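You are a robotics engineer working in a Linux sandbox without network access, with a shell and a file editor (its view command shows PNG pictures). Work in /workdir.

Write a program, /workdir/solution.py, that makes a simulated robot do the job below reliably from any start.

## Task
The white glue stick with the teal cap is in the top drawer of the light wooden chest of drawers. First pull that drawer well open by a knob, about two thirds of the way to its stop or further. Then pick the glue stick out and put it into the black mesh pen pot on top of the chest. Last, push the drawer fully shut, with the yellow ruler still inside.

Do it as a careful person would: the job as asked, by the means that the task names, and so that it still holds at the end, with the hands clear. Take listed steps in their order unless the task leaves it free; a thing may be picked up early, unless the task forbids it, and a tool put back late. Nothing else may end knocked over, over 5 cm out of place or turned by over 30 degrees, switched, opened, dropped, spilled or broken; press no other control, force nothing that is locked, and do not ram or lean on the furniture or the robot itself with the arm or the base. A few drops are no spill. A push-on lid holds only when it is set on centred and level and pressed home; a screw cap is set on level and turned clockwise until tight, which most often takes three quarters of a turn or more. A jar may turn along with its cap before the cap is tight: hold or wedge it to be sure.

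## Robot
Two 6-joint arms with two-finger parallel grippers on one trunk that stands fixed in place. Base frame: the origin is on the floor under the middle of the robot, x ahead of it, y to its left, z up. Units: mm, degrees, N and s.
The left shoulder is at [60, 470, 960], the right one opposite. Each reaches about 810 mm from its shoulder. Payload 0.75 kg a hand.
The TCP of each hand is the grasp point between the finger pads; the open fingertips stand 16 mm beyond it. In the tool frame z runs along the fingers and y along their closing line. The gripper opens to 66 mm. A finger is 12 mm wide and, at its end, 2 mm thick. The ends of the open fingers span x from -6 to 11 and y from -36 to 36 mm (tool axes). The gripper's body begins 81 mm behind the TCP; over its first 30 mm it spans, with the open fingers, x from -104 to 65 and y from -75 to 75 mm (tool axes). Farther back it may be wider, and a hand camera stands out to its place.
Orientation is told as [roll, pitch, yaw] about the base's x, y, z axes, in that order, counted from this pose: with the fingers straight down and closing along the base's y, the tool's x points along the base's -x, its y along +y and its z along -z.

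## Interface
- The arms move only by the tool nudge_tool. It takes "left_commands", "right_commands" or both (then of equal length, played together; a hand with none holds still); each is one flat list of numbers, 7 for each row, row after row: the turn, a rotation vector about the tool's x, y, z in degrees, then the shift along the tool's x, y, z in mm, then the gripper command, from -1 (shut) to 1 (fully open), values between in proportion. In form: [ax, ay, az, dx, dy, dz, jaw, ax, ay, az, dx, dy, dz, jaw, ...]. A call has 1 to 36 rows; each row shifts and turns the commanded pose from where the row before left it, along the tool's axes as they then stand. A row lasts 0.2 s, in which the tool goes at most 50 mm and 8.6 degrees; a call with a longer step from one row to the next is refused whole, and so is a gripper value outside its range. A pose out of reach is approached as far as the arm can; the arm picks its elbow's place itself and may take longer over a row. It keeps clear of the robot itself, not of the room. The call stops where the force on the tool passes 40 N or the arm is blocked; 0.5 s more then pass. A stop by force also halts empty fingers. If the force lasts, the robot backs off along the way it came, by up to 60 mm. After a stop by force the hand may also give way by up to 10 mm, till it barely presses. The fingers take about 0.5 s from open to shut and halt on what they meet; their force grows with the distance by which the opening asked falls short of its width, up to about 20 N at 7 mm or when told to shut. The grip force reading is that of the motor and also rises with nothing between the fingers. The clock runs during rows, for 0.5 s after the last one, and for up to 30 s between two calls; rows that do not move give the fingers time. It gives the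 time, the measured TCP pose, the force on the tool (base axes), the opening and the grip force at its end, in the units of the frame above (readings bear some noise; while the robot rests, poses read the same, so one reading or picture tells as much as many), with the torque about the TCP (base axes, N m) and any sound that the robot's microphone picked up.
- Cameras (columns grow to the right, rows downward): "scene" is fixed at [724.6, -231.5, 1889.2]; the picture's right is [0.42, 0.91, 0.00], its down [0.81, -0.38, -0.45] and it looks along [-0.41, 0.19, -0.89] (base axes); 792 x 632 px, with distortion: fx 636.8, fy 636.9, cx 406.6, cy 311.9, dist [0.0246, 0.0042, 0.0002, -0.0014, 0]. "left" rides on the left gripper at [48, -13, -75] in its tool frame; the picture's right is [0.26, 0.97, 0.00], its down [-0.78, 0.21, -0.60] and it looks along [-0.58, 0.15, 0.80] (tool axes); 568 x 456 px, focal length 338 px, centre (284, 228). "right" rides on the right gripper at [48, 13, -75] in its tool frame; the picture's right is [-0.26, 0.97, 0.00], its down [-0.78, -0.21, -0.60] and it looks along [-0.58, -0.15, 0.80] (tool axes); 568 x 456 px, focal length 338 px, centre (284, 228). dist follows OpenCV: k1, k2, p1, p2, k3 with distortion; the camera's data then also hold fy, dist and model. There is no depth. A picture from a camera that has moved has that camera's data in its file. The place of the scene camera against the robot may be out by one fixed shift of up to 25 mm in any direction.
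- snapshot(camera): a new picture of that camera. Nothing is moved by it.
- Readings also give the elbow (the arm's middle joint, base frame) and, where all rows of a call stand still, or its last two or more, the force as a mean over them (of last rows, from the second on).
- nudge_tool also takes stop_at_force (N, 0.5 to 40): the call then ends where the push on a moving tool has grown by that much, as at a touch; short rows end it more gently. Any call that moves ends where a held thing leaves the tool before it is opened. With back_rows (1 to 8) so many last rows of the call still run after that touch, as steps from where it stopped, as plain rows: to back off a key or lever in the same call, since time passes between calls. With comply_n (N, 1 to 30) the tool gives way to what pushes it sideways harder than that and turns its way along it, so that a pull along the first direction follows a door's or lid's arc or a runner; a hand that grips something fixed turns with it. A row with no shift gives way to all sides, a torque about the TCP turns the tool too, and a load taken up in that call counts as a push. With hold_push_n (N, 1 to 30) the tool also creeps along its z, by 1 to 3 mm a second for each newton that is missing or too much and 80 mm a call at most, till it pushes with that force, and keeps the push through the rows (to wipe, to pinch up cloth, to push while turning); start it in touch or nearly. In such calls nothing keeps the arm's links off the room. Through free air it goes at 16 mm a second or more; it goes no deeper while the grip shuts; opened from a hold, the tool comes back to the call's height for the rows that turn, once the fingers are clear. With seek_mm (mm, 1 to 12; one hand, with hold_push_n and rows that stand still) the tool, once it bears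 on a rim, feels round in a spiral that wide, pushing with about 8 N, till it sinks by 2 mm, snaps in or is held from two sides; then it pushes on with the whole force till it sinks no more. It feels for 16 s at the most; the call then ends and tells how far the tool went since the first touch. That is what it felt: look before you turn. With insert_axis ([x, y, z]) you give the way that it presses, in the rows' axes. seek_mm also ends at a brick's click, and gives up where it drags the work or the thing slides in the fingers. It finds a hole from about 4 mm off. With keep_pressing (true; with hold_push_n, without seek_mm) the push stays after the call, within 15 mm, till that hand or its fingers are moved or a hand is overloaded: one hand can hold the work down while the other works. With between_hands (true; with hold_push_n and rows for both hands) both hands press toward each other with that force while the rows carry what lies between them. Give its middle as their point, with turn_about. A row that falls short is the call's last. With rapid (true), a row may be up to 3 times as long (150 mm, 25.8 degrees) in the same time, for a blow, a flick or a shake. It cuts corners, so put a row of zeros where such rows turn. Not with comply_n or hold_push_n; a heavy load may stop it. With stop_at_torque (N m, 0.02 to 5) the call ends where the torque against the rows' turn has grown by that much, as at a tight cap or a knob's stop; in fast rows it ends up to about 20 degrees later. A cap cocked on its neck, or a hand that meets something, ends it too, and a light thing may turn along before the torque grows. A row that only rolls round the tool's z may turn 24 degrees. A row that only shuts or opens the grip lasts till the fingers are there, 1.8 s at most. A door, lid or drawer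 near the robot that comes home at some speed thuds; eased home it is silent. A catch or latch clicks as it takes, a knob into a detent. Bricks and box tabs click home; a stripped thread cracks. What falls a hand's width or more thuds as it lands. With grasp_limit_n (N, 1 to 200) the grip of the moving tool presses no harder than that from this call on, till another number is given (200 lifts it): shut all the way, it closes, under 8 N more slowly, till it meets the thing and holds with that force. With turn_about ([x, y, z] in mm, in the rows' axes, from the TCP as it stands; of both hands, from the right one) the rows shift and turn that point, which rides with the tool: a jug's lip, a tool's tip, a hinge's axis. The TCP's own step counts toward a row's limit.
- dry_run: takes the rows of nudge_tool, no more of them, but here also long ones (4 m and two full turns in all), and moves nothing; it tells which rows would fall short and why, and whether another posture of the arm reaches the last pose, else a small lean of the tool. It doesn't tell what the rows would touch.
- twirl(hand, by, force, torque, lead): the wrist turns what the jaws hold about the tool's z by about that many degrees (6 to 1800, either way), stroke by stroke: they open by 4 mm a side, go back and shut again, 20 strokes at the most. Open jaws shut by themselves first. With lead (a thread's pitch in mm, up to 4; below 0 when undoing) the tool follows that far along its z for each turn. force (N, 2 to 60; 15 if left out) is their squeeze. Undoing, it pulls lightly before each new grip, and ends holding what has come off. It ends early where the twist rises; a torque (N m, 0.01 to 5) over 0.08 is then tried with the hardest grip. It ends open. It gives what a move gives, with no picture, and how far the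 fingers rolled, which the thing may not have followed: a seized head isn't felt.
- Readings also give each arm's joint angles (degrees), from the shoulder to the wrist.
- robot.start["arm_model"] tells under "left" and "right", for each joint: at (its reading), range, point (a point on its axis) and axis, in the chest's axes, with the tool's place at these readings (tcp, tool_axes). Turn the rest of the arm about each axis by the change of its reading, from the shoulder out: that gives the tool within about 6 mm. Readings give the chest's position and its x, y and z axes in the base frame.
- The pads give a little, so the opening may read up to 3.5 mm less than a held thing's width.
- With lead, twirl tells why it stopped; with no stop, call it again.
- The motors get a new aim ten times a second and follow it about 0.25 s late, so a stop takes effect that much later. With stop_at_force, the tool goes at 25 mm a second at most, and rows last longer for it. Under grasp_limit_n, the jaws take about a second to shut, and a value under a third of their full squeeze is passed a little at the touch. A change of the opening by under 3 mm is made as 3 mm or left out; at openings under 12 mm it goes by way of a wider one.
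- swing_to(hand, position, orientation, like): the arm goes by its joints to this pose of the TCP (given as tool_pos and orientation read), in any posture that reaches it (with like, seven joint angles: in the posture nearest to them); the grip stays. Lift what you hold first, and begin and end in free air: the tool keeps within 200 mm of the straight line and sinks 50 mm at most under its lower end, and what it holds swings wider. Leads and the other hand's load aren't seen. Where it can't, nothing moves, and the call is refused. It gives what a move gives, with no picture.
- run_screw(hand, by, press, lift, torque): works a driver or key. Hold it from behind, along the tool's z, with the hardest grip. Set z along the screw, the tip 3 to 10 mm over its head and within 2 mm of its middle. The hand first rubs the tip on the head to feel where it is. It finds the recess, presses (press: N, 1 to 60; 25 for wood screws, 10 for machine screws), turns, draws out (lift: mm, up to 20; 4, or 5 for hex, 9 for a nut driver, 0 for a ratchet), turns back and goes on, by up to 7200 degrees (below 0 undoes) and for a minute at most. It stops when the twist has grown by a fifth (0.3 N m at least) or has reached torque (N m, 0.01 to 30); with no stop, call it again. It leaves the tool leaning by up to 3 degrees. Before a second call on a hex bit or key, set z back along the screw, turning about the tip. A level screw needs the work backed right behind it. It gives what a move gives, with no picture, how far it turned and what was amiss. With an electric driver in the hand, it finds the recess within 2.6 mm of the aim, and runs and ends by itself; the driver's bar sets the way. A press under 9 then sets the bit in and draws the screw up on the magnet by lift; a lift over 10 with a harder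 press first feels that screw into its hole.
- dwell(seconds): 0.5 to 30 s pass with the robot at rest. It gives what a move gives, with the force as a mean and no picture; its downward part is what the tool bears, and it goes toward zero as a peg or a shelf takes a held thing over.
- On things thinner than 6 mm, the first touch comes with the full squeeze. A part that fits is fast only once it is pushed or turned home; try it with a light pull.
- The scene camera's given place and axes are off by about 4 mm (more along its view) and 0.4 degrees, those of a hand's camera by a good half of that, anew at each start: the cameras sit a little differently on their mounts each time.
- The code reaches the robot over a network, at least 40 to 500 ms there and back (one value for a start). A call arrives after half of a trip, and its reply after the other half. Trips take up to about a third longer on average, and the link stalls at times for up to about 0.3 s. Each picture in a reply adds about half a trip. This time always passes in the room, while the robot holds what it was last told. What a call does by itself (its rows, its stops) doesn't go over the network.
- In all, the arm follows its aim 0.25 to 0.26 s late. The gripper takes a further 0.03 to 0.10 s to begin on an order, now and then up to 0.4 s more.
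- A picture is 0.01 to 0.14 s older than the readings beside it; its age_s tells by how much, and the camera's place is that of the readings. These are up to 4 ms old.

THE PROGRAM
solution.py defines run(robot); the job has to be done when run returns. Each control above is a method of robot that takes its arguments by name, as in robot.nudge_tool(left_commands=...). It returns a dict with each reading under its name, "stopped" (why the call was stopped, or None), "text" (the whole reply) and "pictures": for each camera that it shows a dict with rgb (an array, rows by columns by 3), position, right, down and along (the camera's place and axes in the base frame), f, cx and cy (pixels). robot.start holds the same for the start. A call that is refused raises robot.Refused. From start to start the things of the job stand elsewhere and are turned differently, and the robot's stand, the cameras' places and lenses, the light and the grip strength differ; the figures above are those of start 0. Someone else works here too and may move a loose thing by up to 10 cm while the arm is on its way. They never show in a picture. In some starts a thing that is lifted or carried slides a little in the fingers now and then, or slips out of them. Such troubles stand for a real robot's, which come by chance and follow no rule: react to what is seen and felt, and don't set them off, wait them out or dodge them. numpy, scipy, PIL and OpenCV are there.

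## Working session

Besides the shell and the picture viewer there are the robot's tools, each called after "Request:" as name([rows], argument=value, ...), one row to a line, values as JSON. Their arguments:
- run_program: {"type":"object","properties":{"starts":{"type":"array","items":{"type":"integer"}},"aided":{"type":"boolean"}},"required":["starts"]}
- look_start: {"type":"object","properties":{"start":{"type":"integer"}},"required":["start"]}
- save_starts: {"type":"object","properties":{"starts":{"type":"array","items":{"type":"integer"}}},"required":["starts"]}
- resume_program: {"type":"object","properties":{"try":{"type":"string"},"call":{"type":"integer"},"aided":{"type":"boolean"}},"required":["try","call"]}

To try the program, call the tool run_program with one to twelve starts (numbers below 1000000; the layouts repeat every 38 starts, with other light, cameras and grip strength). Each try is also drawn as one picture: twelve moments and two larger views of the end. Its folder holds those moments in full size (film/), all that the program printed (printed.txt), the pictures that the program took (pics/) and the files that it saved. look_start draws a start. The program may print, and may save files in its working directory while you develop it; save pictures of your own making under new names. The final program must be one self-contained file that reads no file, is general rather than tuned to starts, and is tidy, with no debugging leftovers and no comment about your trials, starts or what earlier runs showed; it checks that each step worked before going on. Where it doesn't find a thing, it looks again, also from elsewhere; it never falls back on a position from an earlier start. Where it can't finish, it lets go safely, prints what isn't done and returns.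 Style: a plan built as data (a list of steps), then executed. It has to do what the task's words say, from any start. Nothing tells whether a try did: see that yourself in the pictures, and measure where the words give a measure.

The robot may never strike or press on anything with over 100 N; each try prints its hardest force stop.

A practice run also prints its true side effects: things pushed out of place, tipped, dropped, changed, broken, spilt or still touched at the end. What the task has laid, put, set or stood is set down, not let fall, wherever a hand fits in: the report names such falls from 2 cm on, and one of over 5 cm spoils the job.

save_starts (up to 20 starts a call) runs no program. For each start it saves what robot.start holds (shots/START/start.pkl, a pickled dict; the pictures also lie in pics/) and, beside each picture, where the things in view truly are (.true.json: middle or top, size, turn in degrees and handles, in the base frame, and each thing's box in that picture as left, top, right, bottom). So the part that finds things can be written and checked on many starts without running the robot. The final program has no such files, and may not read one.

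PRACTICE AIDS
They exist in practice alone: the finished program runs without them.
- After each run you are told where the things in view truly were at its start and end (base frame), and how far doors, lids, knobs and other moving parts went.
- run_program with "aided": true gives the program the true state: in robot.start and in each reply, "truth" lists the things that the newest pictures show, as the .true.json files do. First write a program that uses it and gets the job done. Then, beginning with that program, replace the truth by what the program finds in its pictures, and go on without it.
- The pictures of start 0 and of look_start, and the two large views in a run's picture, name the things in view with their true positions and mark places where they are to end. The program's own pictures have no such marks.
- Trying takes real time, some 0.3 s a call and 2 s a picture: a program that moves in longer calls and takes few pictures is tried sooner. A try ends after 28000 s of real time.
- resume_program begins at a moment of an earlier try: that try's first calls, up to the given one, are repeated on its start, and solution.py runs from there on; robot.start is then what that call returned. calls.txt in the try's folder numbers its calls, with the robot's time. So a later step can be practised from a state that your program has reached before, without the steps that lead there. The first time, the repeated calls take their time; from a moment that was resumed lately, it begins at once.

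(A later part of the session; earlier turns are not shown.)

```bash
cd /workdir; cat tp2.py; cat tp3.py; cat tp4.py; cat tv1.py; cat ds.py; cat ov.py; cat mont.py; cat dv.py; ls runs; ls runs/* | head -40
```

```text
from dv import *
S={0:(-225,-80),1:(-330,-234),2:(-252,-69),3:(-92,10),4:(-164,-171),5:(-170,-257),6:(-131,-262),7:(-128,-207),8:(-126,-220),9:(-138,-146),10:(-146,-128),11:(-166,-118),12:(-130,-331),13:(-98,-161),14:(-266,-280),15:(-276,-327),16:(-224,-232),17:(-105,-258),18:(-100,-272),19:(-83,-319),20:(-205,-297),21:(-122,-278),22:(-199,-91),23:(-136,-58),24:(-229,-106),25:(-228,-237),26:(-222,-226),27:(-244,-174),28:(-290,-167),29:(-220,-177),30:(-119,-174),31:(-220,-297),32:(-165,-175),33:(-162,-218),34:(-109,-261),35:(-266,-196),36:(-69,-157),37:(-172,-285)}
W={1:227,2:227,21:227,8:327,9:327,16:327,22:327,34:327,36:327}
def world(i):
    s,th=load(i);room,arms=setup(s,th)
    for a in arms: a.joints=a.HOME.copy()
    room.pot=room.from_base(np.array(th['pen pot']['centre']))[:2]
    return room,arms
def show(g,room):
    if not g: return 'NONE'
    a=g.arm;p=g.pose(room.stick);w,r=plan_release(a,g.load(room.stick),room.pot);l=g.load(room.stick);foot=r[0]+r[1]@l[1];d=r[1]@unit(l[1]-l[0])
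    return f"{a.side[0]} {g.worth:.0f} d{g.depth} tilt {np.degrees(np.arccos(-g.axes[2,2])):.0f}{'+' if g.axes[2,0]>0 else '-'} cl {a.clearance(a.solve(*p),PICK_WIDTH,ignore=['stick']):.0f} | rel {w:.0f} fall {foot[2]-905:.0f} lean {np.degrees(np.arccos(-d[2])):.0f} cl {a.clearance(a.solve(*r),RELEASE_WIDTH,ignore=['stick']):.0f} el {a.solve(*above_rim(r))[2]:.0f}"
if __name__=='__main__':
  for i in map(int,sys.argv[1:]):
    room,arms=world(i);out=f'{i}'
    for t in sorted({min(260,W.get(i,343)),min(325,W.get(i,343)-15*(i not in(1,2,21)))}):
        room.opening=t;room.stick=standing_stick(np.add(S[i],(t,0)),BOX_FLOOR);t0=time.time()
        g=plan_grasp(arms,room.stick,room.pot,t);out+=f'  [{t}] {show(g,room)} {time.time()-t0:.0f}s'
        if g and g.worth>-22: break
    print(out,flush=True)
from tp2 import *
def show(g,room):
    if not g: return 'NONE'
    a=g.arm;p=g.pose(room.stick);l=g.load;w,(e,r)=plan_into_pot(a,l,room.pot);foot=r[0]+r[1]@l[1];d=r[1]@unit(l[1]-l[0])
    return f"{a.side[0]} {g.worth:.0f} d{g.depth} tilt {np.degrees(np.arccos(-g.axes[2,2])):.0f}{'+' if g.axes[2,0]>0 else '-'} cl {a.clearance(a.solve(*p),PICK_WIDTH,ignore=['stick']):.0f} | rel {w:.0f} fall {foot[2]-905:.0f} lean {np.degrees(np.arccos(-d[2]*.99999)):.0f} tilt {np.degrees(np.arccos(-r[1][2,2])):.0f} cl {a.clearance(a.solve(*r),RELEASE_WIDTH,ignore=['stick']):.0f} el {a.solve(*e)[2]:.0f} {a.solve(*r)[2]:.0f}"
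for i in map(int,sys.argv[1:]):
    room,arms=world(i);wide=W.get(i,343)-15*(i not in(1,2,21))
    t=min(wide,max(275,80-S[i][0]));room.opening=t;room.stick=standing_stick(np.add(S[i],(t,0)),BOX_FLOOR);t0=time.time()
    G=grasps_of(arms,room.stick);t1=time.time()
    g,w=best_grasp(G,lambda g:plan_into_pot(g.arm,g.load,room.pot)[0])
    print(f'{i} [{t}] {w:.0f}: {show(g,room)} {t1-t0:.0f}+{time.time()-t1:.0f}s; best pick',G and (G[0].arm.side,round(G[0].worth)),flush=True)
from tp2 import *
for spec in sys.argv[1:]:
    i,t=map(int,spec.split(':'))
    room,arms=world(i);room.opening=t;room.stick=standing_stick(np.add(S[i],(t,0)),BOX_FLOOR);t0=time.time()
    G=grasps_of(arms,room.stick);print(spec,len(G),f'{time.time()-t0:.0f}s')
    for g in G[:3]: a=g.arm;q=a.solve(*g.pose(room.stick));print('   ',a.side,round(g.worth),g.width,g.depth,'z',(10*g.axes[:,2]).round(1),'x',(10*g.axes[:,0]).round(1),'cl',a.clearance(q,g.width,ignore=['stick']).round(1),q.round())
from dv import *
for i in map(int,sys.argv[1:]):
    s,th=load(i);job=Job(Fake(s));t0=time.time()
    try: job.find_chest(s['pictures'])
    except Failure as e: print(i,'FAIL');continue
    o,u,v=frame(th);cam=Camera.of(s['pictures']['scene']).nudged(job.scene_belief.mean).inside(job.room.origin,job.room.axes)
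    pot=(np.array(th['pen pot']['centre'])-o)@np.column_stack([u,v,UP])
    r=find_pot(View(cam,Picture(s['pictures']['scene']['rgb'],job.arms_in(cam,(632,792)))))
    print(i,'chest',((job.room.origin-o)@job.room.axes)[:2],f'{np.degrees(job.room.axes[:,0]@v):.1f}','pot',r and (r[0]-pot[:2],round(r[1])),f'{time.time()-t0:.0f}s',flush=True)
    cv2.imwrite(f'v/c{i}.png',draw(gam(s['pictures']['scene']['rgb']),cam,ChestOutline(cam.place,0).at(0),hid=hidden))
from dv import *
def true_frame(L):
    for e in L:
        d=truth(e,'top chest drawer') if 'truth' in e else None
        if d: 
            o,u,v=frame({'top chest drawer':d});return o-u*d['now'],np.column_stack([u,v,UP])
def entries(pattern,sides=('scene','left','right')):
    for d in sorted(glob.glob('/workdir/runs/'+pattern),key=lambda s:(int(s.split('start')[1]),s)):
        run=d.split('/')[-1]
        try: L=logs(run)
        except Exception as x: print(run,repr(x));continue
        o,A=true_frame(L)
        for e in L:
            if e['side'] in sides:
                e['run']=run;e['true']={t['name']:dict(t,at=(np.array(t['centre'])-o)@A) if 'centre' in t else t for t in e['truth']}
                if 'cam' in e: e['camera']=Camera(e['raw'],*e['cam'])
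                elif 'scene' in e: e['camera']=Camera.of(e['raw']).nudged(e['scene']).inside(e['room']['origin'],e['room']['axes'])
                else: continue
                yield e
from dv import *
ims=[];lab=[]
for spec in sys.argv[1:]:
    run,ns=spec.split(':')
    for e in logs(run):
        if e['side']!='scene' and (ns=='all' or str(e['n']) in ns.split(',')):
            ims.append(draw(gam(e['raw']['rgb']),Camera(e['raw'],*e['cam']),ChestOutline(e['cam'][0],e['opening']).at(e['opening']),hid=hidden));lab.append(f"{run[4:]} {e['n']}")
c=2 if len(ims)<=4 else 3 if len(ims)<=9 else 4
mont(ims,'v/a.png',c,1900//c,lab)
import cv2,numpy as np,sys
def mont(files,out,cols,w,labels=None):
    ims=[]
    for k,f in enumerate(files):
        im=cv2.imread(f) if isinstance(f,str) else f
        im=cv2.resize(im,(w,int(im.shape[0]*w/im.shape[1])),interpolation=cv2.INTER_AREA)
        cv2.putText(im,str(labels[k] if labels else k),(5,20),0,0.7,(0,255,255),2)
        ims.append(im)
    h=max(i.shape[0] for i in ims)
    ims=[np.pad(i,((0,h-i.shape[0]),(0,0),(0,0))) for i in ims]
    while len(ims)%cols: ims.append(np.zeros_like(ims[0]))
    cv2.imwrite(out,np.vstack([np.hstack(ims[i:i+cols]) for i in range(0,len(ims),cols)]))
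if __name__=='__main__':
    for a,b in((0,20),(20,38)):
        mont([f'shots/{i}/pics/000_scene.png' for i in range(a,b)],f'v/sc{a}.png',5,396,list(range(a,b)))
        mont([f'shots/{i}/pics/000_left.png' for i in range(a,b)],f'v/le{a}.png',5,396,list(range(a,b)))
import sys,time,glob,pickle
from lib import *
from mont import mont
exec(''.join(open(f).read()+'\n\n' for f in sorted(glob.glob('/workdir/src/[1-8]*.py'))))
np.set_printoptions(suppress=True,linewidth=220,precision=1)
class Fake:
    def __init__(s,start): s.start=start
def setup(start,th):
    o,u,v=frame(th);room=Room();room.origin=o;room.axes=np.column_stack([u,v,[0,0,1]])
    arms=[Arm(Fake(start),s,room) for s in('left','right')];arms[0].other=arms[1];arms[1].other=arms[0]
    return room,arms
def logs(run):
    L=pickle.load(open(f'/workdir/runs/{run}/log.pkl','rb'))
    files={s:sorted(glob.glob(f'/workdir/runs/{run}/pics/*_{s}.png')) for s in('left','right','scene')}
    files['scene']=files['scene'][1:]
    for e in L:
        if e['side'] in files:
            f=files[e['side']].pop(0)[:-4];e['file']=f;e.setdefault('n',-1)
            if run[:3]=='007':
                j=json.load(open(f+'.json'));e['raw']=dict(e['raw'],**{k:np.array(j[k]) for k in ('position','right','down','along')})
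            e['raw']['rgb']=cv2.imread(f+'.png')[...,::-1].copy()
    return L
def rebuild(e):
    room=Room();room.__dict__.update({k:v for k,v in e['room'].items() if not isinstance(v,dict)})
    a=Arm.__new__(Arm);a.side=e['side'];a.room=room;a.linkage=Linkage(a.side);a.belief=Belief(*e['belief']);a.width=e['width'];a.load=e['load'];a.joints=e['joints'];a.joints_at_look=e['at_look']
    a.told_mount=Camera(e['raw'],*e['told']);a.mount_change=e['mount'];a.mount_score=1000
    return a
def truth(e,name):
    for t in e['truth']:
        if t['name']==name: return t
def gam(rgb,g=.7): return (255*(rgb/255)**g).astype(np.uint8)
003_start28
004_start2
005_start4
006_start4
007_start1
007_start3
007_start4
008_start0
008_start2
008_start5
008_start6
008_start7
008_start8
009_start10
009_start11
009_start12
009_start13
009_start14
009_start15
009_start16
009_start17
009_start18
009_start9
010_start19
010_start20
010_start21
010_start22
010_start23
010_start24
010_start25
010_start26
010_start27
010_start28
011_start29
011_start30
011_start31
011_start32
011_start33
011_start34
011_start35
011_start36
011_start37
012_start28
013_start0
013_start30
013_start5
014_start8
015_start5
runs/003_start28:
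pics

runs/004_start2:
pics

runs/005_start4:
calls.txt
film
film.png
pics
printed.txt
probe1.pkl
solution.py

runs/006_start4:
calls.txt
film
film.png
pics
printed.txt
probe.pkl
solution.py

runs/007_start1:
calls.txt
film
film.png
log.pkl
pics
printed.txt
solution.py

runs/007_start3:
calls.txt
film
film.png
log.pkl
pics
printed.txt
```

View /workdir/start0/pics/000_scene.png

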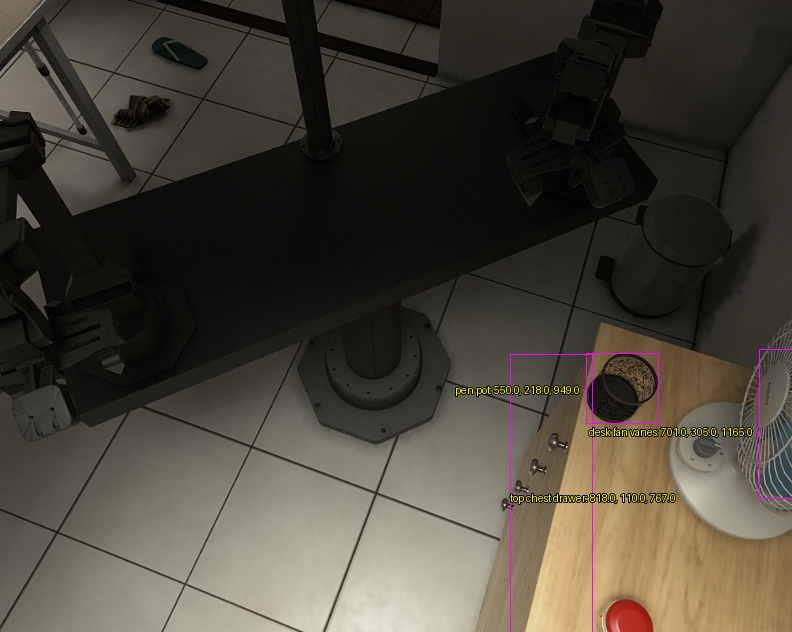

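```bash
cd /workdir; cat runs/011_start30/trace.txt | cut -c1-230; cat runs/011_start30/printed.txt; cat lib.py | head -40
```

```text
> find_chest []
  #0 look left scores [113. 113.] err [ 1.   0.4  0.3 -3.5  0.6 -2.8  5.1  0.2 -0.6] t 0.0+-1.0 true 0.0 jump [ 1.1  0.4 -4. ] at [ 212.  -404.4 1180.4] mount [0.4 0.6 3.1] 75
  #0 look right scores [69. 69.] err [-0.1  0.   0.1  0.9  0.5 -0.2  2.3 -0.2 -0.1] t 0.0+-1.0 true 0.0 jump [ 1.7 -3.4 -0.6] at [ 607.6   42.2 1158.1] mount [-0.5  1.1  3.9] 79
< find_chest None cpu 17.5
> widest_opening []
< widest_opening 343.0 cpu 0.0
> stroke [343.0]
> plan_stroke [343.0]
< plan_stroke ['left', 0, array([-0.6,  0.4, -0.7]), np.float64(238.6086956521739)] cpu 0.3
> grip_knob ['left', 0, array([-0.6,  0.4, -0.7])]
> park ['right']
  #1 l 4 at [ 212.4 -403.5 1179. ] lag [-0.5 -0.9  1.4] q [ 60  16  44   0 121  60] F [1.1 3.9 2.6] w 66.0 0.0 T 19.3
  #2 l 30 at [  56.6 -228.7  845.2] lag [-2.7 -2.5 -6.9] q [ 52  40  84 -57  51 -29] F [1.4 4.8 4.8] w 66.0 0.0 T 26.0
  #3 look left scores [48. 47.] err [ 0.6  0.1  0.2 -3.6  1.  -2.4  6.3 -0.8 -0.1] t 0.0+-1.0 true 0.0 jump [-2.9 -1.5  4. ] at [  53.8 -230.1  849.2] mount [0.3 0.6 3.1] 77
  #4 l 7 at [  25.3 -218.7  803.5] lag [-2.5  1.5 -2.2] q [ 49  47  81 -61  47 -29] F [  0.6 -10.    4.5] w 66.0 0.0 T 29.5
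  #5 l 2 at [  25.6 -213.6  807.7] lag [-3.1  1.1 -1.4] q [ 49  47  80 -60  47 -29] F [ -0.7 -19.1   4.4] w 66.0 0.1 T 30.6
  #6 look left scores [26. 34.] err [ 0.6  0.1  0.2 -3.5  1.  -2.4  5.8 -0.3 -0.2] t 0.0+-1.0 true 0.0 jump [-1.1  0.3 -0.5] at [  24.5 -213.3  807.3] mount [0.3 0.5 3.2] 77
  #7 l 5 at [   2.  -202.2  785. ] lag [-2.6  2.4 -1.2] q [ 46  52  75 -61  46 -31] F [  0.5 -19.5   6.7] w 66.0 0.0 T 33.7
  #8 l 1 at [   1.9 -201.   785.1] lag [-1.9  2.8 -1. ] q [ 46  52  75 -61  45 -30] F [ -0.3 -19.4   6.6] w 66.0 0.1 T 34.5
  #9 l 4 at [   1.8 -200.9  782.8] lag [-1.8  2.7  1.2] q [ 46  52  75 -61  45 -30] F [ 1.2 -8.6  4.3] w 30.9 20.9 T 36.4
> widest_opening []
< widest_opening 343.0 cpu 0.0
> drag ['left', np.float64(238.6086956521739)]
  #10 l 9 at [  34.3 -200.9  784.2] lag [25.7  2.7 -0.2] q [ 50  53  73 -60  50 -28] F [-15.1 -13.4   2.4] w 31.2 21.4 T 39.0
  #11 l 4 at [  37.8 -200.8  784.3] lag [28.3  2.6 -0.3] q [ 50  53  73 -60  51 -28] F [-16.5 -14.8   1.4] w 31.2 20.8 T 40.5
  #12 l 4 at [  43.  -200.7  784.4] lag [29.   2.5 -0.4] q [ 51  53  72 -59  51 -28] F [-16.8 -17.7   2.5] w 31.2 21.1 T 42.0
  #13 l 9 at [ 101.  -200.1  784.9] lag [31.   1.9 -0.9] q [ 57  55  68 -56  58 -27] F [-18.5 -26.    6.2] w 31.2 21.0 T 44.5
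  #14 l 9 at [ 160.5 -198.8  784. ] lag [31.5  0.6  0. ] q [ 63  59  60 -52  64 -28] F [-22.7 -30.9   8.2] w 31.4 20.4 T 46.9
   STOPPED stopped in row 7 (left hand): the force on the tool passed its limit at 40 N (the readings are from after the stop); the commanded pose is now the measured one
  #15 l 9 at [ 195.8 -197.   780.6] lag [0. 0. 0.] q [ 67  63  52 -50  69 -29] F [13.6 25.   0. ] w 30.4 21.0 T 49.0
  #16 l 4 at [ 195.9 -197.1  780.7] lag [ 5.9  0.1 -0.1] q [ 67  63  52 -50  69 -29] F [-10.3 -22.1   1. ] w 30.4 21.2 T 50.5
  #17 l 4 at [ 196.1 -197.2  780.8] lag [11.7  0.2 -0.2] q [ 67  64  51 -50  70 -30] F [-14.3 -29.1   2.6] w 30.5 21.0 T 52.0
> let_go ['left']
  #18 l 2 at [ 195.8 -196.9  780.5] lag [ 0.3 -0.3  0.3] q [ 67  64  51 -50  70 -29] F [10.3 19.1  0.1] w 30.4 21.1 T 53.1
  #19 l 4 at [ 191.4 -198.5  777.8] lag [4.6 1.3 3. ] q [ 66  64  52 -50  70 -29] F [ 7.9 18.9 -3.5] w 66.0 0.2 T 54.8
  #20 l 7 at [ 243.2 -225.2  818.6] lag [ 7.7  1.  14.1] q [ 72  59  53 -48  77 -29] F [ 8.4 19.  -8.1] w 66.0 0.0 T 56.9
  #21 look left scores [70. 40.] err [ 1.2  0.4  0.1 -3.9  1.3 -2.3  5.6 -1.9 -0.2] t 188.9+-1.9 true 185.3 jump [ 4.3 -3.5 -1.4] at [ 247.5 -228.8  817.2] mount [0.3 0.5 3.2] 77
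< stroke None cpu 3.7
> stroke [343.0]
> plan_stroke [343.0]
< plan_stroke ['right', 1, array([-1. ,  0. , -0.3]), np.float64(343.0)] cpu 1.3
> grip_knob ['right', 1, array([-1. ,  0. , -0.3])]
> park ['left']
  #22 l 11 at [  76.6 -257.1 1059.8] lag [ 1.2 -3.1 10. ] q [ 57  29  61 -48  85  -7] F [ 5.1 25.   4.2] w 66.0 0.0 T 62.5
  #23 l 20 at [ -65.6 -630.3 1153.2] lag [8.3 2.  3.2] q [ -3 -18  91   1 108  -3] F [-6.9  9.2  9.3] w 66.0 0.0 T 67.2
  #24 r 4 at [ 607.6   41.8 1158.2] lag [-0.   0.4 -0.1] q [  0 -19  91   0 109   0] F [ 0.   0.7 -0.9] w 66.0 0.1 T 68.7
  #25 r 34 at [268.5 197.  805.5] lag [-0.7  4.  -0.9] q [ -1  52  91 117  52  33] F [ 7.6 -7.9  7.4] w 66.0 0.0 T 76.2
  #26 look right scores [73. 73.] err [-0.2  0.1 -0.4  1.1  1.3 -0.7  3.2 -0.1 -2.4] t 188.1+-1.7 true 185.3 jump [-0.3  1.8  2.2] at [268.2 198.9 807.6] mount [-0.6  0.9  3.7] 81
  #27 r 6 at [225.6 204.5 791.2] lag [-2.7  0.1  0.8] q [  3  58  80 119  46  38] F [ 11.9 -10.5   8.4] w 66.0 0.0 T 79.5
  #28 r 1 at [224.2 201.1 788.9] lag [-3.3 -0.1  4.8] q [  3  58  80 118  46  39] F [11.9 -9.4  7. ] w 66.0 0.1 T 80.4
  #29 r 1 at [222.6 200.1 791. ] lag [-2.4  0.8  6.7] q [  3  58  80 118  46  39] F [ 8.8 -6.8  5.6] w 66.0 0.1 T 81.4
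  #30 look right scores [82. 82.] err [-0.2  0.1 -0.4  1.1  1.3 -0.8  2.3 -0.1 -2.5] t 188.1+-1.4 true 185.3 jump [-0.9  0.1 -0.6] at [221.8 200.2 790.4] mount [-0.6  0.9  3.8] 82
  #31 r 5 at [190.2 201.7 789. ] lag [-2.9 -0.3  1.7] q [  6  62  71 116  43  43] F [14.6 -9.6  8.4] w 66.0 0.0 T 84.4
  #32 r 2 at [188.4 200.6 784.6] lag [-1.6  0.2  0.9] q [  6  63  71 118  43  42] F [ 8.7 -5.6  7.3] w 66.0 0.1 T 85.5
  #33 r 1 at [188.6 199.9 783.6] lag [-0.5  1.2  1.2] q [  6  63  71 117  43  42] F [ 4.9 -4.2  4.2] w 66.0 0.1 T 86.4
  #34 r 1 at [189.7 199.7 782. ] lag [-0.4  2.5  3.1] q [  6  63  71 116  42  43] F [ 7.3 -7.4  6. ] w 66.0 0.1 T 87.3
  #35 r 1 at [190.5 200.8 782.8] lag [-1.2  2.7  4.1] q [  6  63  71 116  43  43] F [11.  -9.2  8.6] w 66.0 0.0 T 88.2
  #36 r 4 at [189.8 200.5 782.9] lag [-0.5  3.   4. ] q [  6  63  71 116  43  43] F [ 3.9 -1.3  5.2] w 34.2 21.5 T 89.9
> widest_opening []
< widest_opening 343.0 cpu 0.0
> drag ['right', np.float64(343.0)]
  #37 r 9 at [243.  200.3 783.2] lag [6.3 3.2 3.7] q [  2  57  85 120  50  34] F [-23.5  13.9  -2.1] w 34.2 20.9 T 92.4
  #38 r 9 at [302.1 200.3 783.4] lag [7.1 3.3 3.5] q [ -4  53  96 119  56  28] F [-22.   13.4  -2.6] w 34.2 21.1 T 94.8
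  #39 r 4 at [329.  200.1 783.5] lag [7.8 3.4 3.5] q [ -6  51 101 118  59  26] F [-22.1  14.   -3.2] w 34.2 21.0 T 96.3
  #40 r 4 at [334.8 200.1 783.5] lag [8.  3.4 3.4] q [ -7  51 102 117  59  26] F [-20.7  12.3  -3. ] w 34.2 20.8 T 97.8
  #41 r 13 at [350.7 200.3 783.3] lag [10.1  3.3  3.6] q [ -9  50 104 116  61  25] F [-24.   12.3  -4. ] w 34.2 20.7 T 101.1
  #42 r 13 at [368.9 200.  781.5] lag [10.   3.5  5.4] q [-11  50 107 115  63  23] F [-22.   12.5  -4.8] w 34.3 20.5 T 104.4
   STOPPED stopped in row 4 (right hand): the held thing left the tool; the commanded pose is now the measured one
  #43 r 13 at [381.1 201.4 777. ] lag [0. 0. 0.] q [-13  50 108 113  63  23] F [ 1.9 -1.3  0.7] w 0.0 16.5 T 106.0
PRINT FAIL the knob slipped out of the fingers
> let_go ['right']
  #44 r 1 at [381.  201.5 777. ] lag [ 0.1 -0.1 -0. ] q [-13  50 108 113  63  23] F [ 0.1 -1.4  1.2] w 0.0 16.5 T 106.9
  #45 r 4 at [381.1 201.2 776.7] lag [-0.1  0.2  0.3] q [-13  50 108 113  63  23] F [-0.3  0.1 -1.2] w 65.5 0.1 T 108.8
  #46 r 7 at [456.9 198.7 788.4] lag [1.4 2.7 9.4] q [-23  45 117 105  68  20] F [ -5.1   8.1 -13.2] w 65.5 0.0 T 110.8
> park ['left']
> park ['right']
  #47 r 33 at [ 607.8   41.9 1151.4] lag [ 0.5 -0.7  5.9] q [  0 -19  92   0 108   0] F [-1.   2.4 -7.2] w 65.5 0.0 T 118.2
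PRINT THING glue stick [-119.1 -174.3  779. ] 0
PRINT OPENED 343.0 of 343.0 est 367.14945376162746
FAIL the knob slipped out of the fingers
THING glue stick [-119.1 -174.3  779. ] 0
OPENED 343.0 of 343.0 est 367.14945376162746
import json,pickle,numpy as np,cv2
def load(i):
    s=pickle.load(open(f'/workdir/shots/{i}/start.pkl','rb'))
    th={}
    for c in ['scene','left','right']:
        for t in json.load(open(f'/workdir/shots/{i}/pics/000_{c}.true.json'))['things']:
            th.setdefault(t['name'],t)
    return s,th
def proj(p,X):
    X=np.asarray(X,float)
    R=np.array([p['right'],p['down'],p['along']])
    c=(X-np.array(p['position']))@R.T
    x=c[...,0]/c[...,2];y=c[...,1]/c[...,2]
    if 'dist' in p and p['dist'] is not None:
        k1,k2,p1,p2,k3=p['dist'];r2=x*x+y*y
        f=1+k1*r2+k2*r2*r2+k3*r2**3
        x,y=x*f+2*p1*x*y+p2*(r2+2*x*x),y*f+p1*(r2+2*y*y)+2*p2*x*y
    return np.stack([p['f']*x+p['cx'],p.get('fy',p['f'])*y+p['cy']],-1)
def frame(th):
    d=th['top chest drawer'];h=np.array(d['handles']);u=np.array(d['axis']);u/=np.linalg.norm(u)
    o=h.mean(0);o[2]=0
    return o,u,np.cross([0,0,1],u)
def rect(p,o,a,b,ra,rb,step):
    A,B=np.meshgrid(np.arange(*ra,step),np.arange(*rb,step))
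    uv=proj(p,o+A[...,None]*a+B[...,None]*b).astype(np.float32)
    return cv2.remap(np.ascontiguousarray(p['rgb'][...,::-1]),uv[...,0],uv[...,1],cv2.INTER_LINEAR)
def draw(rgb,camera,outline,col=(0,255,0),im=None,scale=2,hid=None):
    if im is None: im=cv2.resize(np.ascontiguousarray(rgb[...,::-1]),None,fx=scale,fy=scale,interpolation=cv2.INTER_CUBIC)
    P=outline.points;ok=camera.depth(P)>20
    if hid is not None: ok&=~hid(P,camera.place,outline.boxes)
    for x,y in (camera.project(P[ok])+.5)*scale-.5:
        if 0<=x<im.shape[1] and 0<=y<im.shape[0]: cv2.circle(im,(int(round(x)),int(round(y))),1 if scale>1 else 0,col,-1)
    return im
```

```bash
cd /workdir; grep -h -B2 -A3 STOPPED runs/01[01]_start*/trace.txt | cut -c1-200 | head -70; grep -c STOPPED runs/0{08,09,10,11}_start*/trace.txt | tr '\n' ' '
```

```text
< widest_opening 343.0 cpu 0.0
> drag ['left', np.float64(283.36565317250387)]
   STOPPED stopped in row 9 (left hand): the force on the tool passed its limit at 40 N (the readings are from after the stop); the commanded pose is now the measured one
  #13 l 9 at [  33.7 -199.7  782.6] lag [0. 0. 0.] q [ 43  53  75 -63  45 -32] F [ 2.4 -3.1  0.6] w 30.8 33.3 T 39.8
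  #14 l 4 at [  33.8 -199.8  782.6] lag [5.9 0.  0. ] q [ 43  53  75 -63  45 -33] F [-2.1  1.2  0. ] w 30.8 33.7 T 41.2
> let_go ['left']
--
  #31 l 9 at [ 244.5 -198.5  785.9] lag [37.  -1.9 -6.5] q [ 65  59  59 -48  65 -31] F [-22.6 -32.   10.6] w 32.5 32.7 T 68.1
  #32 l 9 at [ 304.1 -197.5  785.3] lag [33.7 -2.9 -5.8] q [ 71  65  45 -45  74 -33] F [-25.8 -36.9  12.9] w 32.5 31.4 T 70.5
   STOPPED stopped in row 3 (left hand): the force on the tool passed its limit at 40 N (the readings are from after the stop); the commanded pose is now the measured one
  #33 l 4 at [ 306.3 -197.2  784.5] lag [0. 0. 0.] q [ 71  66  44 -45  74 -34] F [10.3 17.4  0.8] w 32.2 30.5 T 71.5
  #34 l 4 at [ 306.2 -197.4  784.5] lag [6.  0.1 0. ] q [ 71  66  44 -45  74 -34] F [-17.8 -29.3   0.7] w 32.2 30.8 T 72.9
  #35 l 4 at [ 306.2 -197.2  784.4] lag [12.1  0.   0.1] q [ 71  67  42 -44  75 -34] F [-20.8 -31.1   1.3] w 31.8 30.4 T 74.2
   STOPPED stopped in row 4 (left hand): the force on the tool passed its limit at 40 N (the readings are from after the stop); the commanded pose is now the measured one
  #36 l 4 at [ 306.  -197.   784.3] lag [0. 0. 0.] q [ 71  68  40 -44  77 -35] F [ -5.9 -11.2   1.3] w 31.8 30.6 T 75.7
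> let_go ['left']
  #37 l 1 at [ 306.  -197.   784.3] lag [0. 0. 0.] q [ 71  68  40 -44  77 -35] F [ -5.2 -10.5   1.2] w 31.8 29.6 T 76.4
--
  #54 r 4 at [328.1 201.6 786.5] lag [ 7.5 -0.9  2.1] q [ -3  64  85 133  72 161] F [-24.2  16.2  -4. ] w 30.1 32.7 T 115.9
  #55 r 4 at [334.4 201.5 786.5] lag [ 7.1 -0.9  2.1] q [ -3  63  86 133  72 161] F [-24.5  16.3  -4.3] w 30.1 33.3 T 117.2
   STOPPED stopped in row 11 (right hand): the force on the tool passed its limit at 40 N (the readings are from after the stop); the commanded pose is now the measured one
  #56 r 13 at [345.5 201.5 786.8] lag [0. 0. 0.] q [ -4  63  89 132  74 160] F [-1.5  0.2  0.4] w 30.1 33.0 T 119.9
> let_go ['right']
  #57 r 1 at [345.4 201.6 786.6] lag [ 0.  -0.1  0.1] q [ -4  63  89 132  74 160] F [-0.9  0.5  0.5] w 30.1 32.9 T 120.6
--
< widest_opening 343.0 cpu 0.0
> drag ['left', np.float64(343.0)]
   STOPPED stopped in row 6 (left hand): the force on the tool passed its limit at 40 N (the readings are from after the stop); the commanded pose is now the measured one
  #9 l 9 at [  12.8 -198.6  786.6] lag [0. 0. 0.] q [ 36  57  71 -93  27  -3] F [  4.5 -12.7   3.6] w 31.5 22.0 T 39.1
> let_go ['left']
  #10 l 1 at [  12.8 -198.7  786.6] lag [0. 0. 0.] q [ 36  57  71 -92  27  -3] F [  4.7 -10.4   3.4] w 31.5 22.0 T 40.1
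--
  #22 l 9 at [  46.2 -199.   787.6] lag [31.5 -1.3 -9.4] q [ 40  56  73 -92  31  -1] F [-16.4  29.3  -1.4] w 32.1 22.1 T 61.0
  #23 l 4 at [  52.3 -199.1  787.7] lag [31.4 -1.2 -9.5] q [ 41  56  73 -91  32   0] F [-16.5  33.7  -1.7] w 32.1 22.2 T 62.5
   STOPPED stopped in row 3 (left hand): the force on the tool passed its limit at 40 N (the readings are from after the stop); the commanded pose is now the measured one
  #24 l 9 at [  62.5 -198.7  787.3] lag [0. 0. 0.] q [ 42  56  73 -91  32   0] F [ 4.5 -1.6  2.2] w 32.3 21.6 T 63.7
> let_go ['left']
  #25 l 1 at [  62.5 -198.7  787.3] lag [0. 0. 0.] q [ 42  56  73 -91  32   0] F [ 4.2 -4.5  1.3] w 32.1 22.6 T 64.7
--
  #23 r 4 at [ 215.7 -198.9  787.3] lag [ 4.6 -1.9  7.5] q [  50   43  126  150   65 -109] F [-22.8  -5.6  -6.7] w 31.2 33.0 T 63.6
  #24 r 4 at [ 222.1 -199.1  787.1] lag [ 4.1 -1.7  7.7] q [  50   43  127  150   66 -109] F [-22.5  -4.6  -7. ] w 31.2 33.1 T 65.2
   STOPPED stopped in row 7 (right hand): the force on the tool changed by as much as was asked; the commanded pose now lies on the row's line, as far along as the tool got
  #25 r 13 at [ 227.3 -199.   787.1] lag [0. 0. 0.] q [  50   43  128  151   67 -110] F [-0.7 -0.7  0.4] w 31.2 33.1 T 67.4
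> let_go ['right']
  #26 r 1 at [ 227.2 -199.1  787.2] lag [ 0.1  0.1 -0.1] q [  50   43  128  151   67 -110] F [ 0.1 -1.3  0.3] w 31.2 33.3 T 68.4
--
  #12 l 9 at [  94.1 -201.5  788.3] lag [27.8  1.5 -2.2] q [ 60  52  76 -58  65 144] F [-19.6 -19.7   6.1] w 31.3 21.8 T 40.7
  #13 l 9 at [ 153.3 -201.9  787.7] lag [28.7  1.9 -1.7] q [ 66  56  68 -54  72 143] F [-22.5 -31.8  10.5] w 31.3 22.5 T 43.2
   STOPPED stopped in row 7 (left hand): the force on the tool passed its limit at 40 N (the readings are from after the stop); the commanded pose is now the measured one
  #14 l 9 at [ 159.4 -201.9  787.8] lag [0. 0. 0.] q [ 67  58  63 -53  77 142] F [12.  16.9 -0.2] w 31.3 22.8 T 45.6
> let_go ['left']
  #15 l 1 at [ 159.4 -201.9  787.8] lag [-0. -0. -0.] q [ 67  58  63 -52  77 142] F [ 9.9 13.9  0.2] w 31.3 22.1 T 46.5
--
  #39 r 4 at [315.7 200.1 787.2] lag [ 3.3 -1.   8.7] q [  2  52 109 139  68 151] F [-23.2  14.6  -7.8] w 30.9 21.4 T 98.4
  #40 r 4 at [322.7 200.1 787.1] lag [ 2.3 -1.   8.8] q [  1  52 110 139  69 151] F [-23.   14.1  -8. ] w 30.9 22.3 T 99.9
   STOPPED stopped in row 8 (right hand): the force on the tool passed its limit at 40 N (the readings are from after the stop); the commanded pose is now the measured one
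  #41 r 13 at [329.2 199.6 787.6] lag [0. 0. 0.] q [  1  52 111 138  70 150] F [ 2.7 -1.1  0.5] w 31.3 21.9 T 102.2
> let_go ['right']
  #42 r 1 at [329.1 199.7 787.6] lag [ 0.1 -0.1 -0. ] q [  1  52 111 138  70 150] F [ 1.7 -1.3  1.8] w 31.3 21.9 T 103.1
--
  #15 l 9 at [ 150.5 -201.3  786.9] lag [30.8 -0.5  4.9] q [ 57  60  70 -96  48  14] F [-18.7   5.2  -0.4] w 31.0 33.2 T 45.9
  #16 l 9 at [ 203.6 -200.7  786.5] lag [37.7 -1.1  5.2] q [ 63  63  63 -88  54   9] F [-21.8 -15.5   4.6] w 31.0 32.7 T 48.3
   STOPPED stopped in row 8 (left hand): the force on the tool passed its limit at 40 N (the readings are from after the stop); the commanded pose is now the measured one
  #17 l 8 at [ 246.9 -200.1  786. ] lag [0. 0. 0.] q [ 68  67  56 -83  58   4] F [11.8 18.  -4. ] w 31.0 33.1 T 50.4
  #18 l 5 at [ 246.9 -200.2  786.1] lag [ 8.5  0.1 -0.1] q [ 68  67  56 -83  58   4] F [-10.4 -20.4   5.5] w 31.0 32.9 T 52.1
  #19 l 5 at [ 246.9 -199.9  786.1] lag [17.  -0.2 -0.1] q [ 68  67  54 -81  60   3] F [-15.6 -27.7   6.6] w 31.0 33.0 T 53.7
  #20 l 5 at [ 246.9 -199.9  786. ] lag [25.5 -0.2 -0. ] q [ 68  68  52 -81  61   2] F [-15.2 -18.3   4.8] w 31.0 33.5 T 55.4
  #21 l 4 at [ 247.  -199.8  786. ] lag [31.4 -0.3  0. ] q [ 68  69  51 -80  61   1] F [-21.3 -29.3   7. ] w 31.0 33.4 T 56.8
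   STOPPED stopped in row 4 (left hand): the force on the tool passed its limit at 40 N (the readings are from after the stop); the commanded pose is now the measured one
  #22 l 4 at [ 246.9 -199.7  785.9] lag [0. 0. 0.] q [ 68  69  50 -80  62   1] F [-1.4 -3.7  1.1] w 31.0 33.0 T 58.0
runs/009_start10/trace.txt:2 runs/009_start11/trace.txt:2 runs/009_start12/trace.txt:2 runs/009_start13/trace.txt:2 runs/009_start14/trace.txt:3 runs/009_start15/trace.txt:2 runs/009_start16/trace.txt:4 runs/009_start17/trace.txt:2 runs/009_start18/trace.txt:3 runs/009_start9/trace.txt:2 runs/010_start19/trace.txt:4 runs/010_start20/trace.txt:2 runs/010_start21/trace.txt:1 runs/010_start22/trace.txt:2 runs/010_start23/trace.txt:3 runs/010_start24/trace.txt:3 runs/010_start25/trace.txt:3 runs/010_start26/trace.txt:3 runs/010_start27/trace.txt:3 runs/010_start28/trace.txt:1 runs/011_start29/trace.txt:4 runs/011_start30/trace.txt:2 runs/011_start31/trace.txt:4 runs/011_start32/trace.txt:5 runs/011_start33/trace.txt:3 runs/011_start34/trace.txt:3 runs/011_start35/trace.txt:3 runs/011_start36/trace.txt:1 runs/011_start37/trace.txt:3 grep: runs/008_start*/trace.txt: No such file or directory
```

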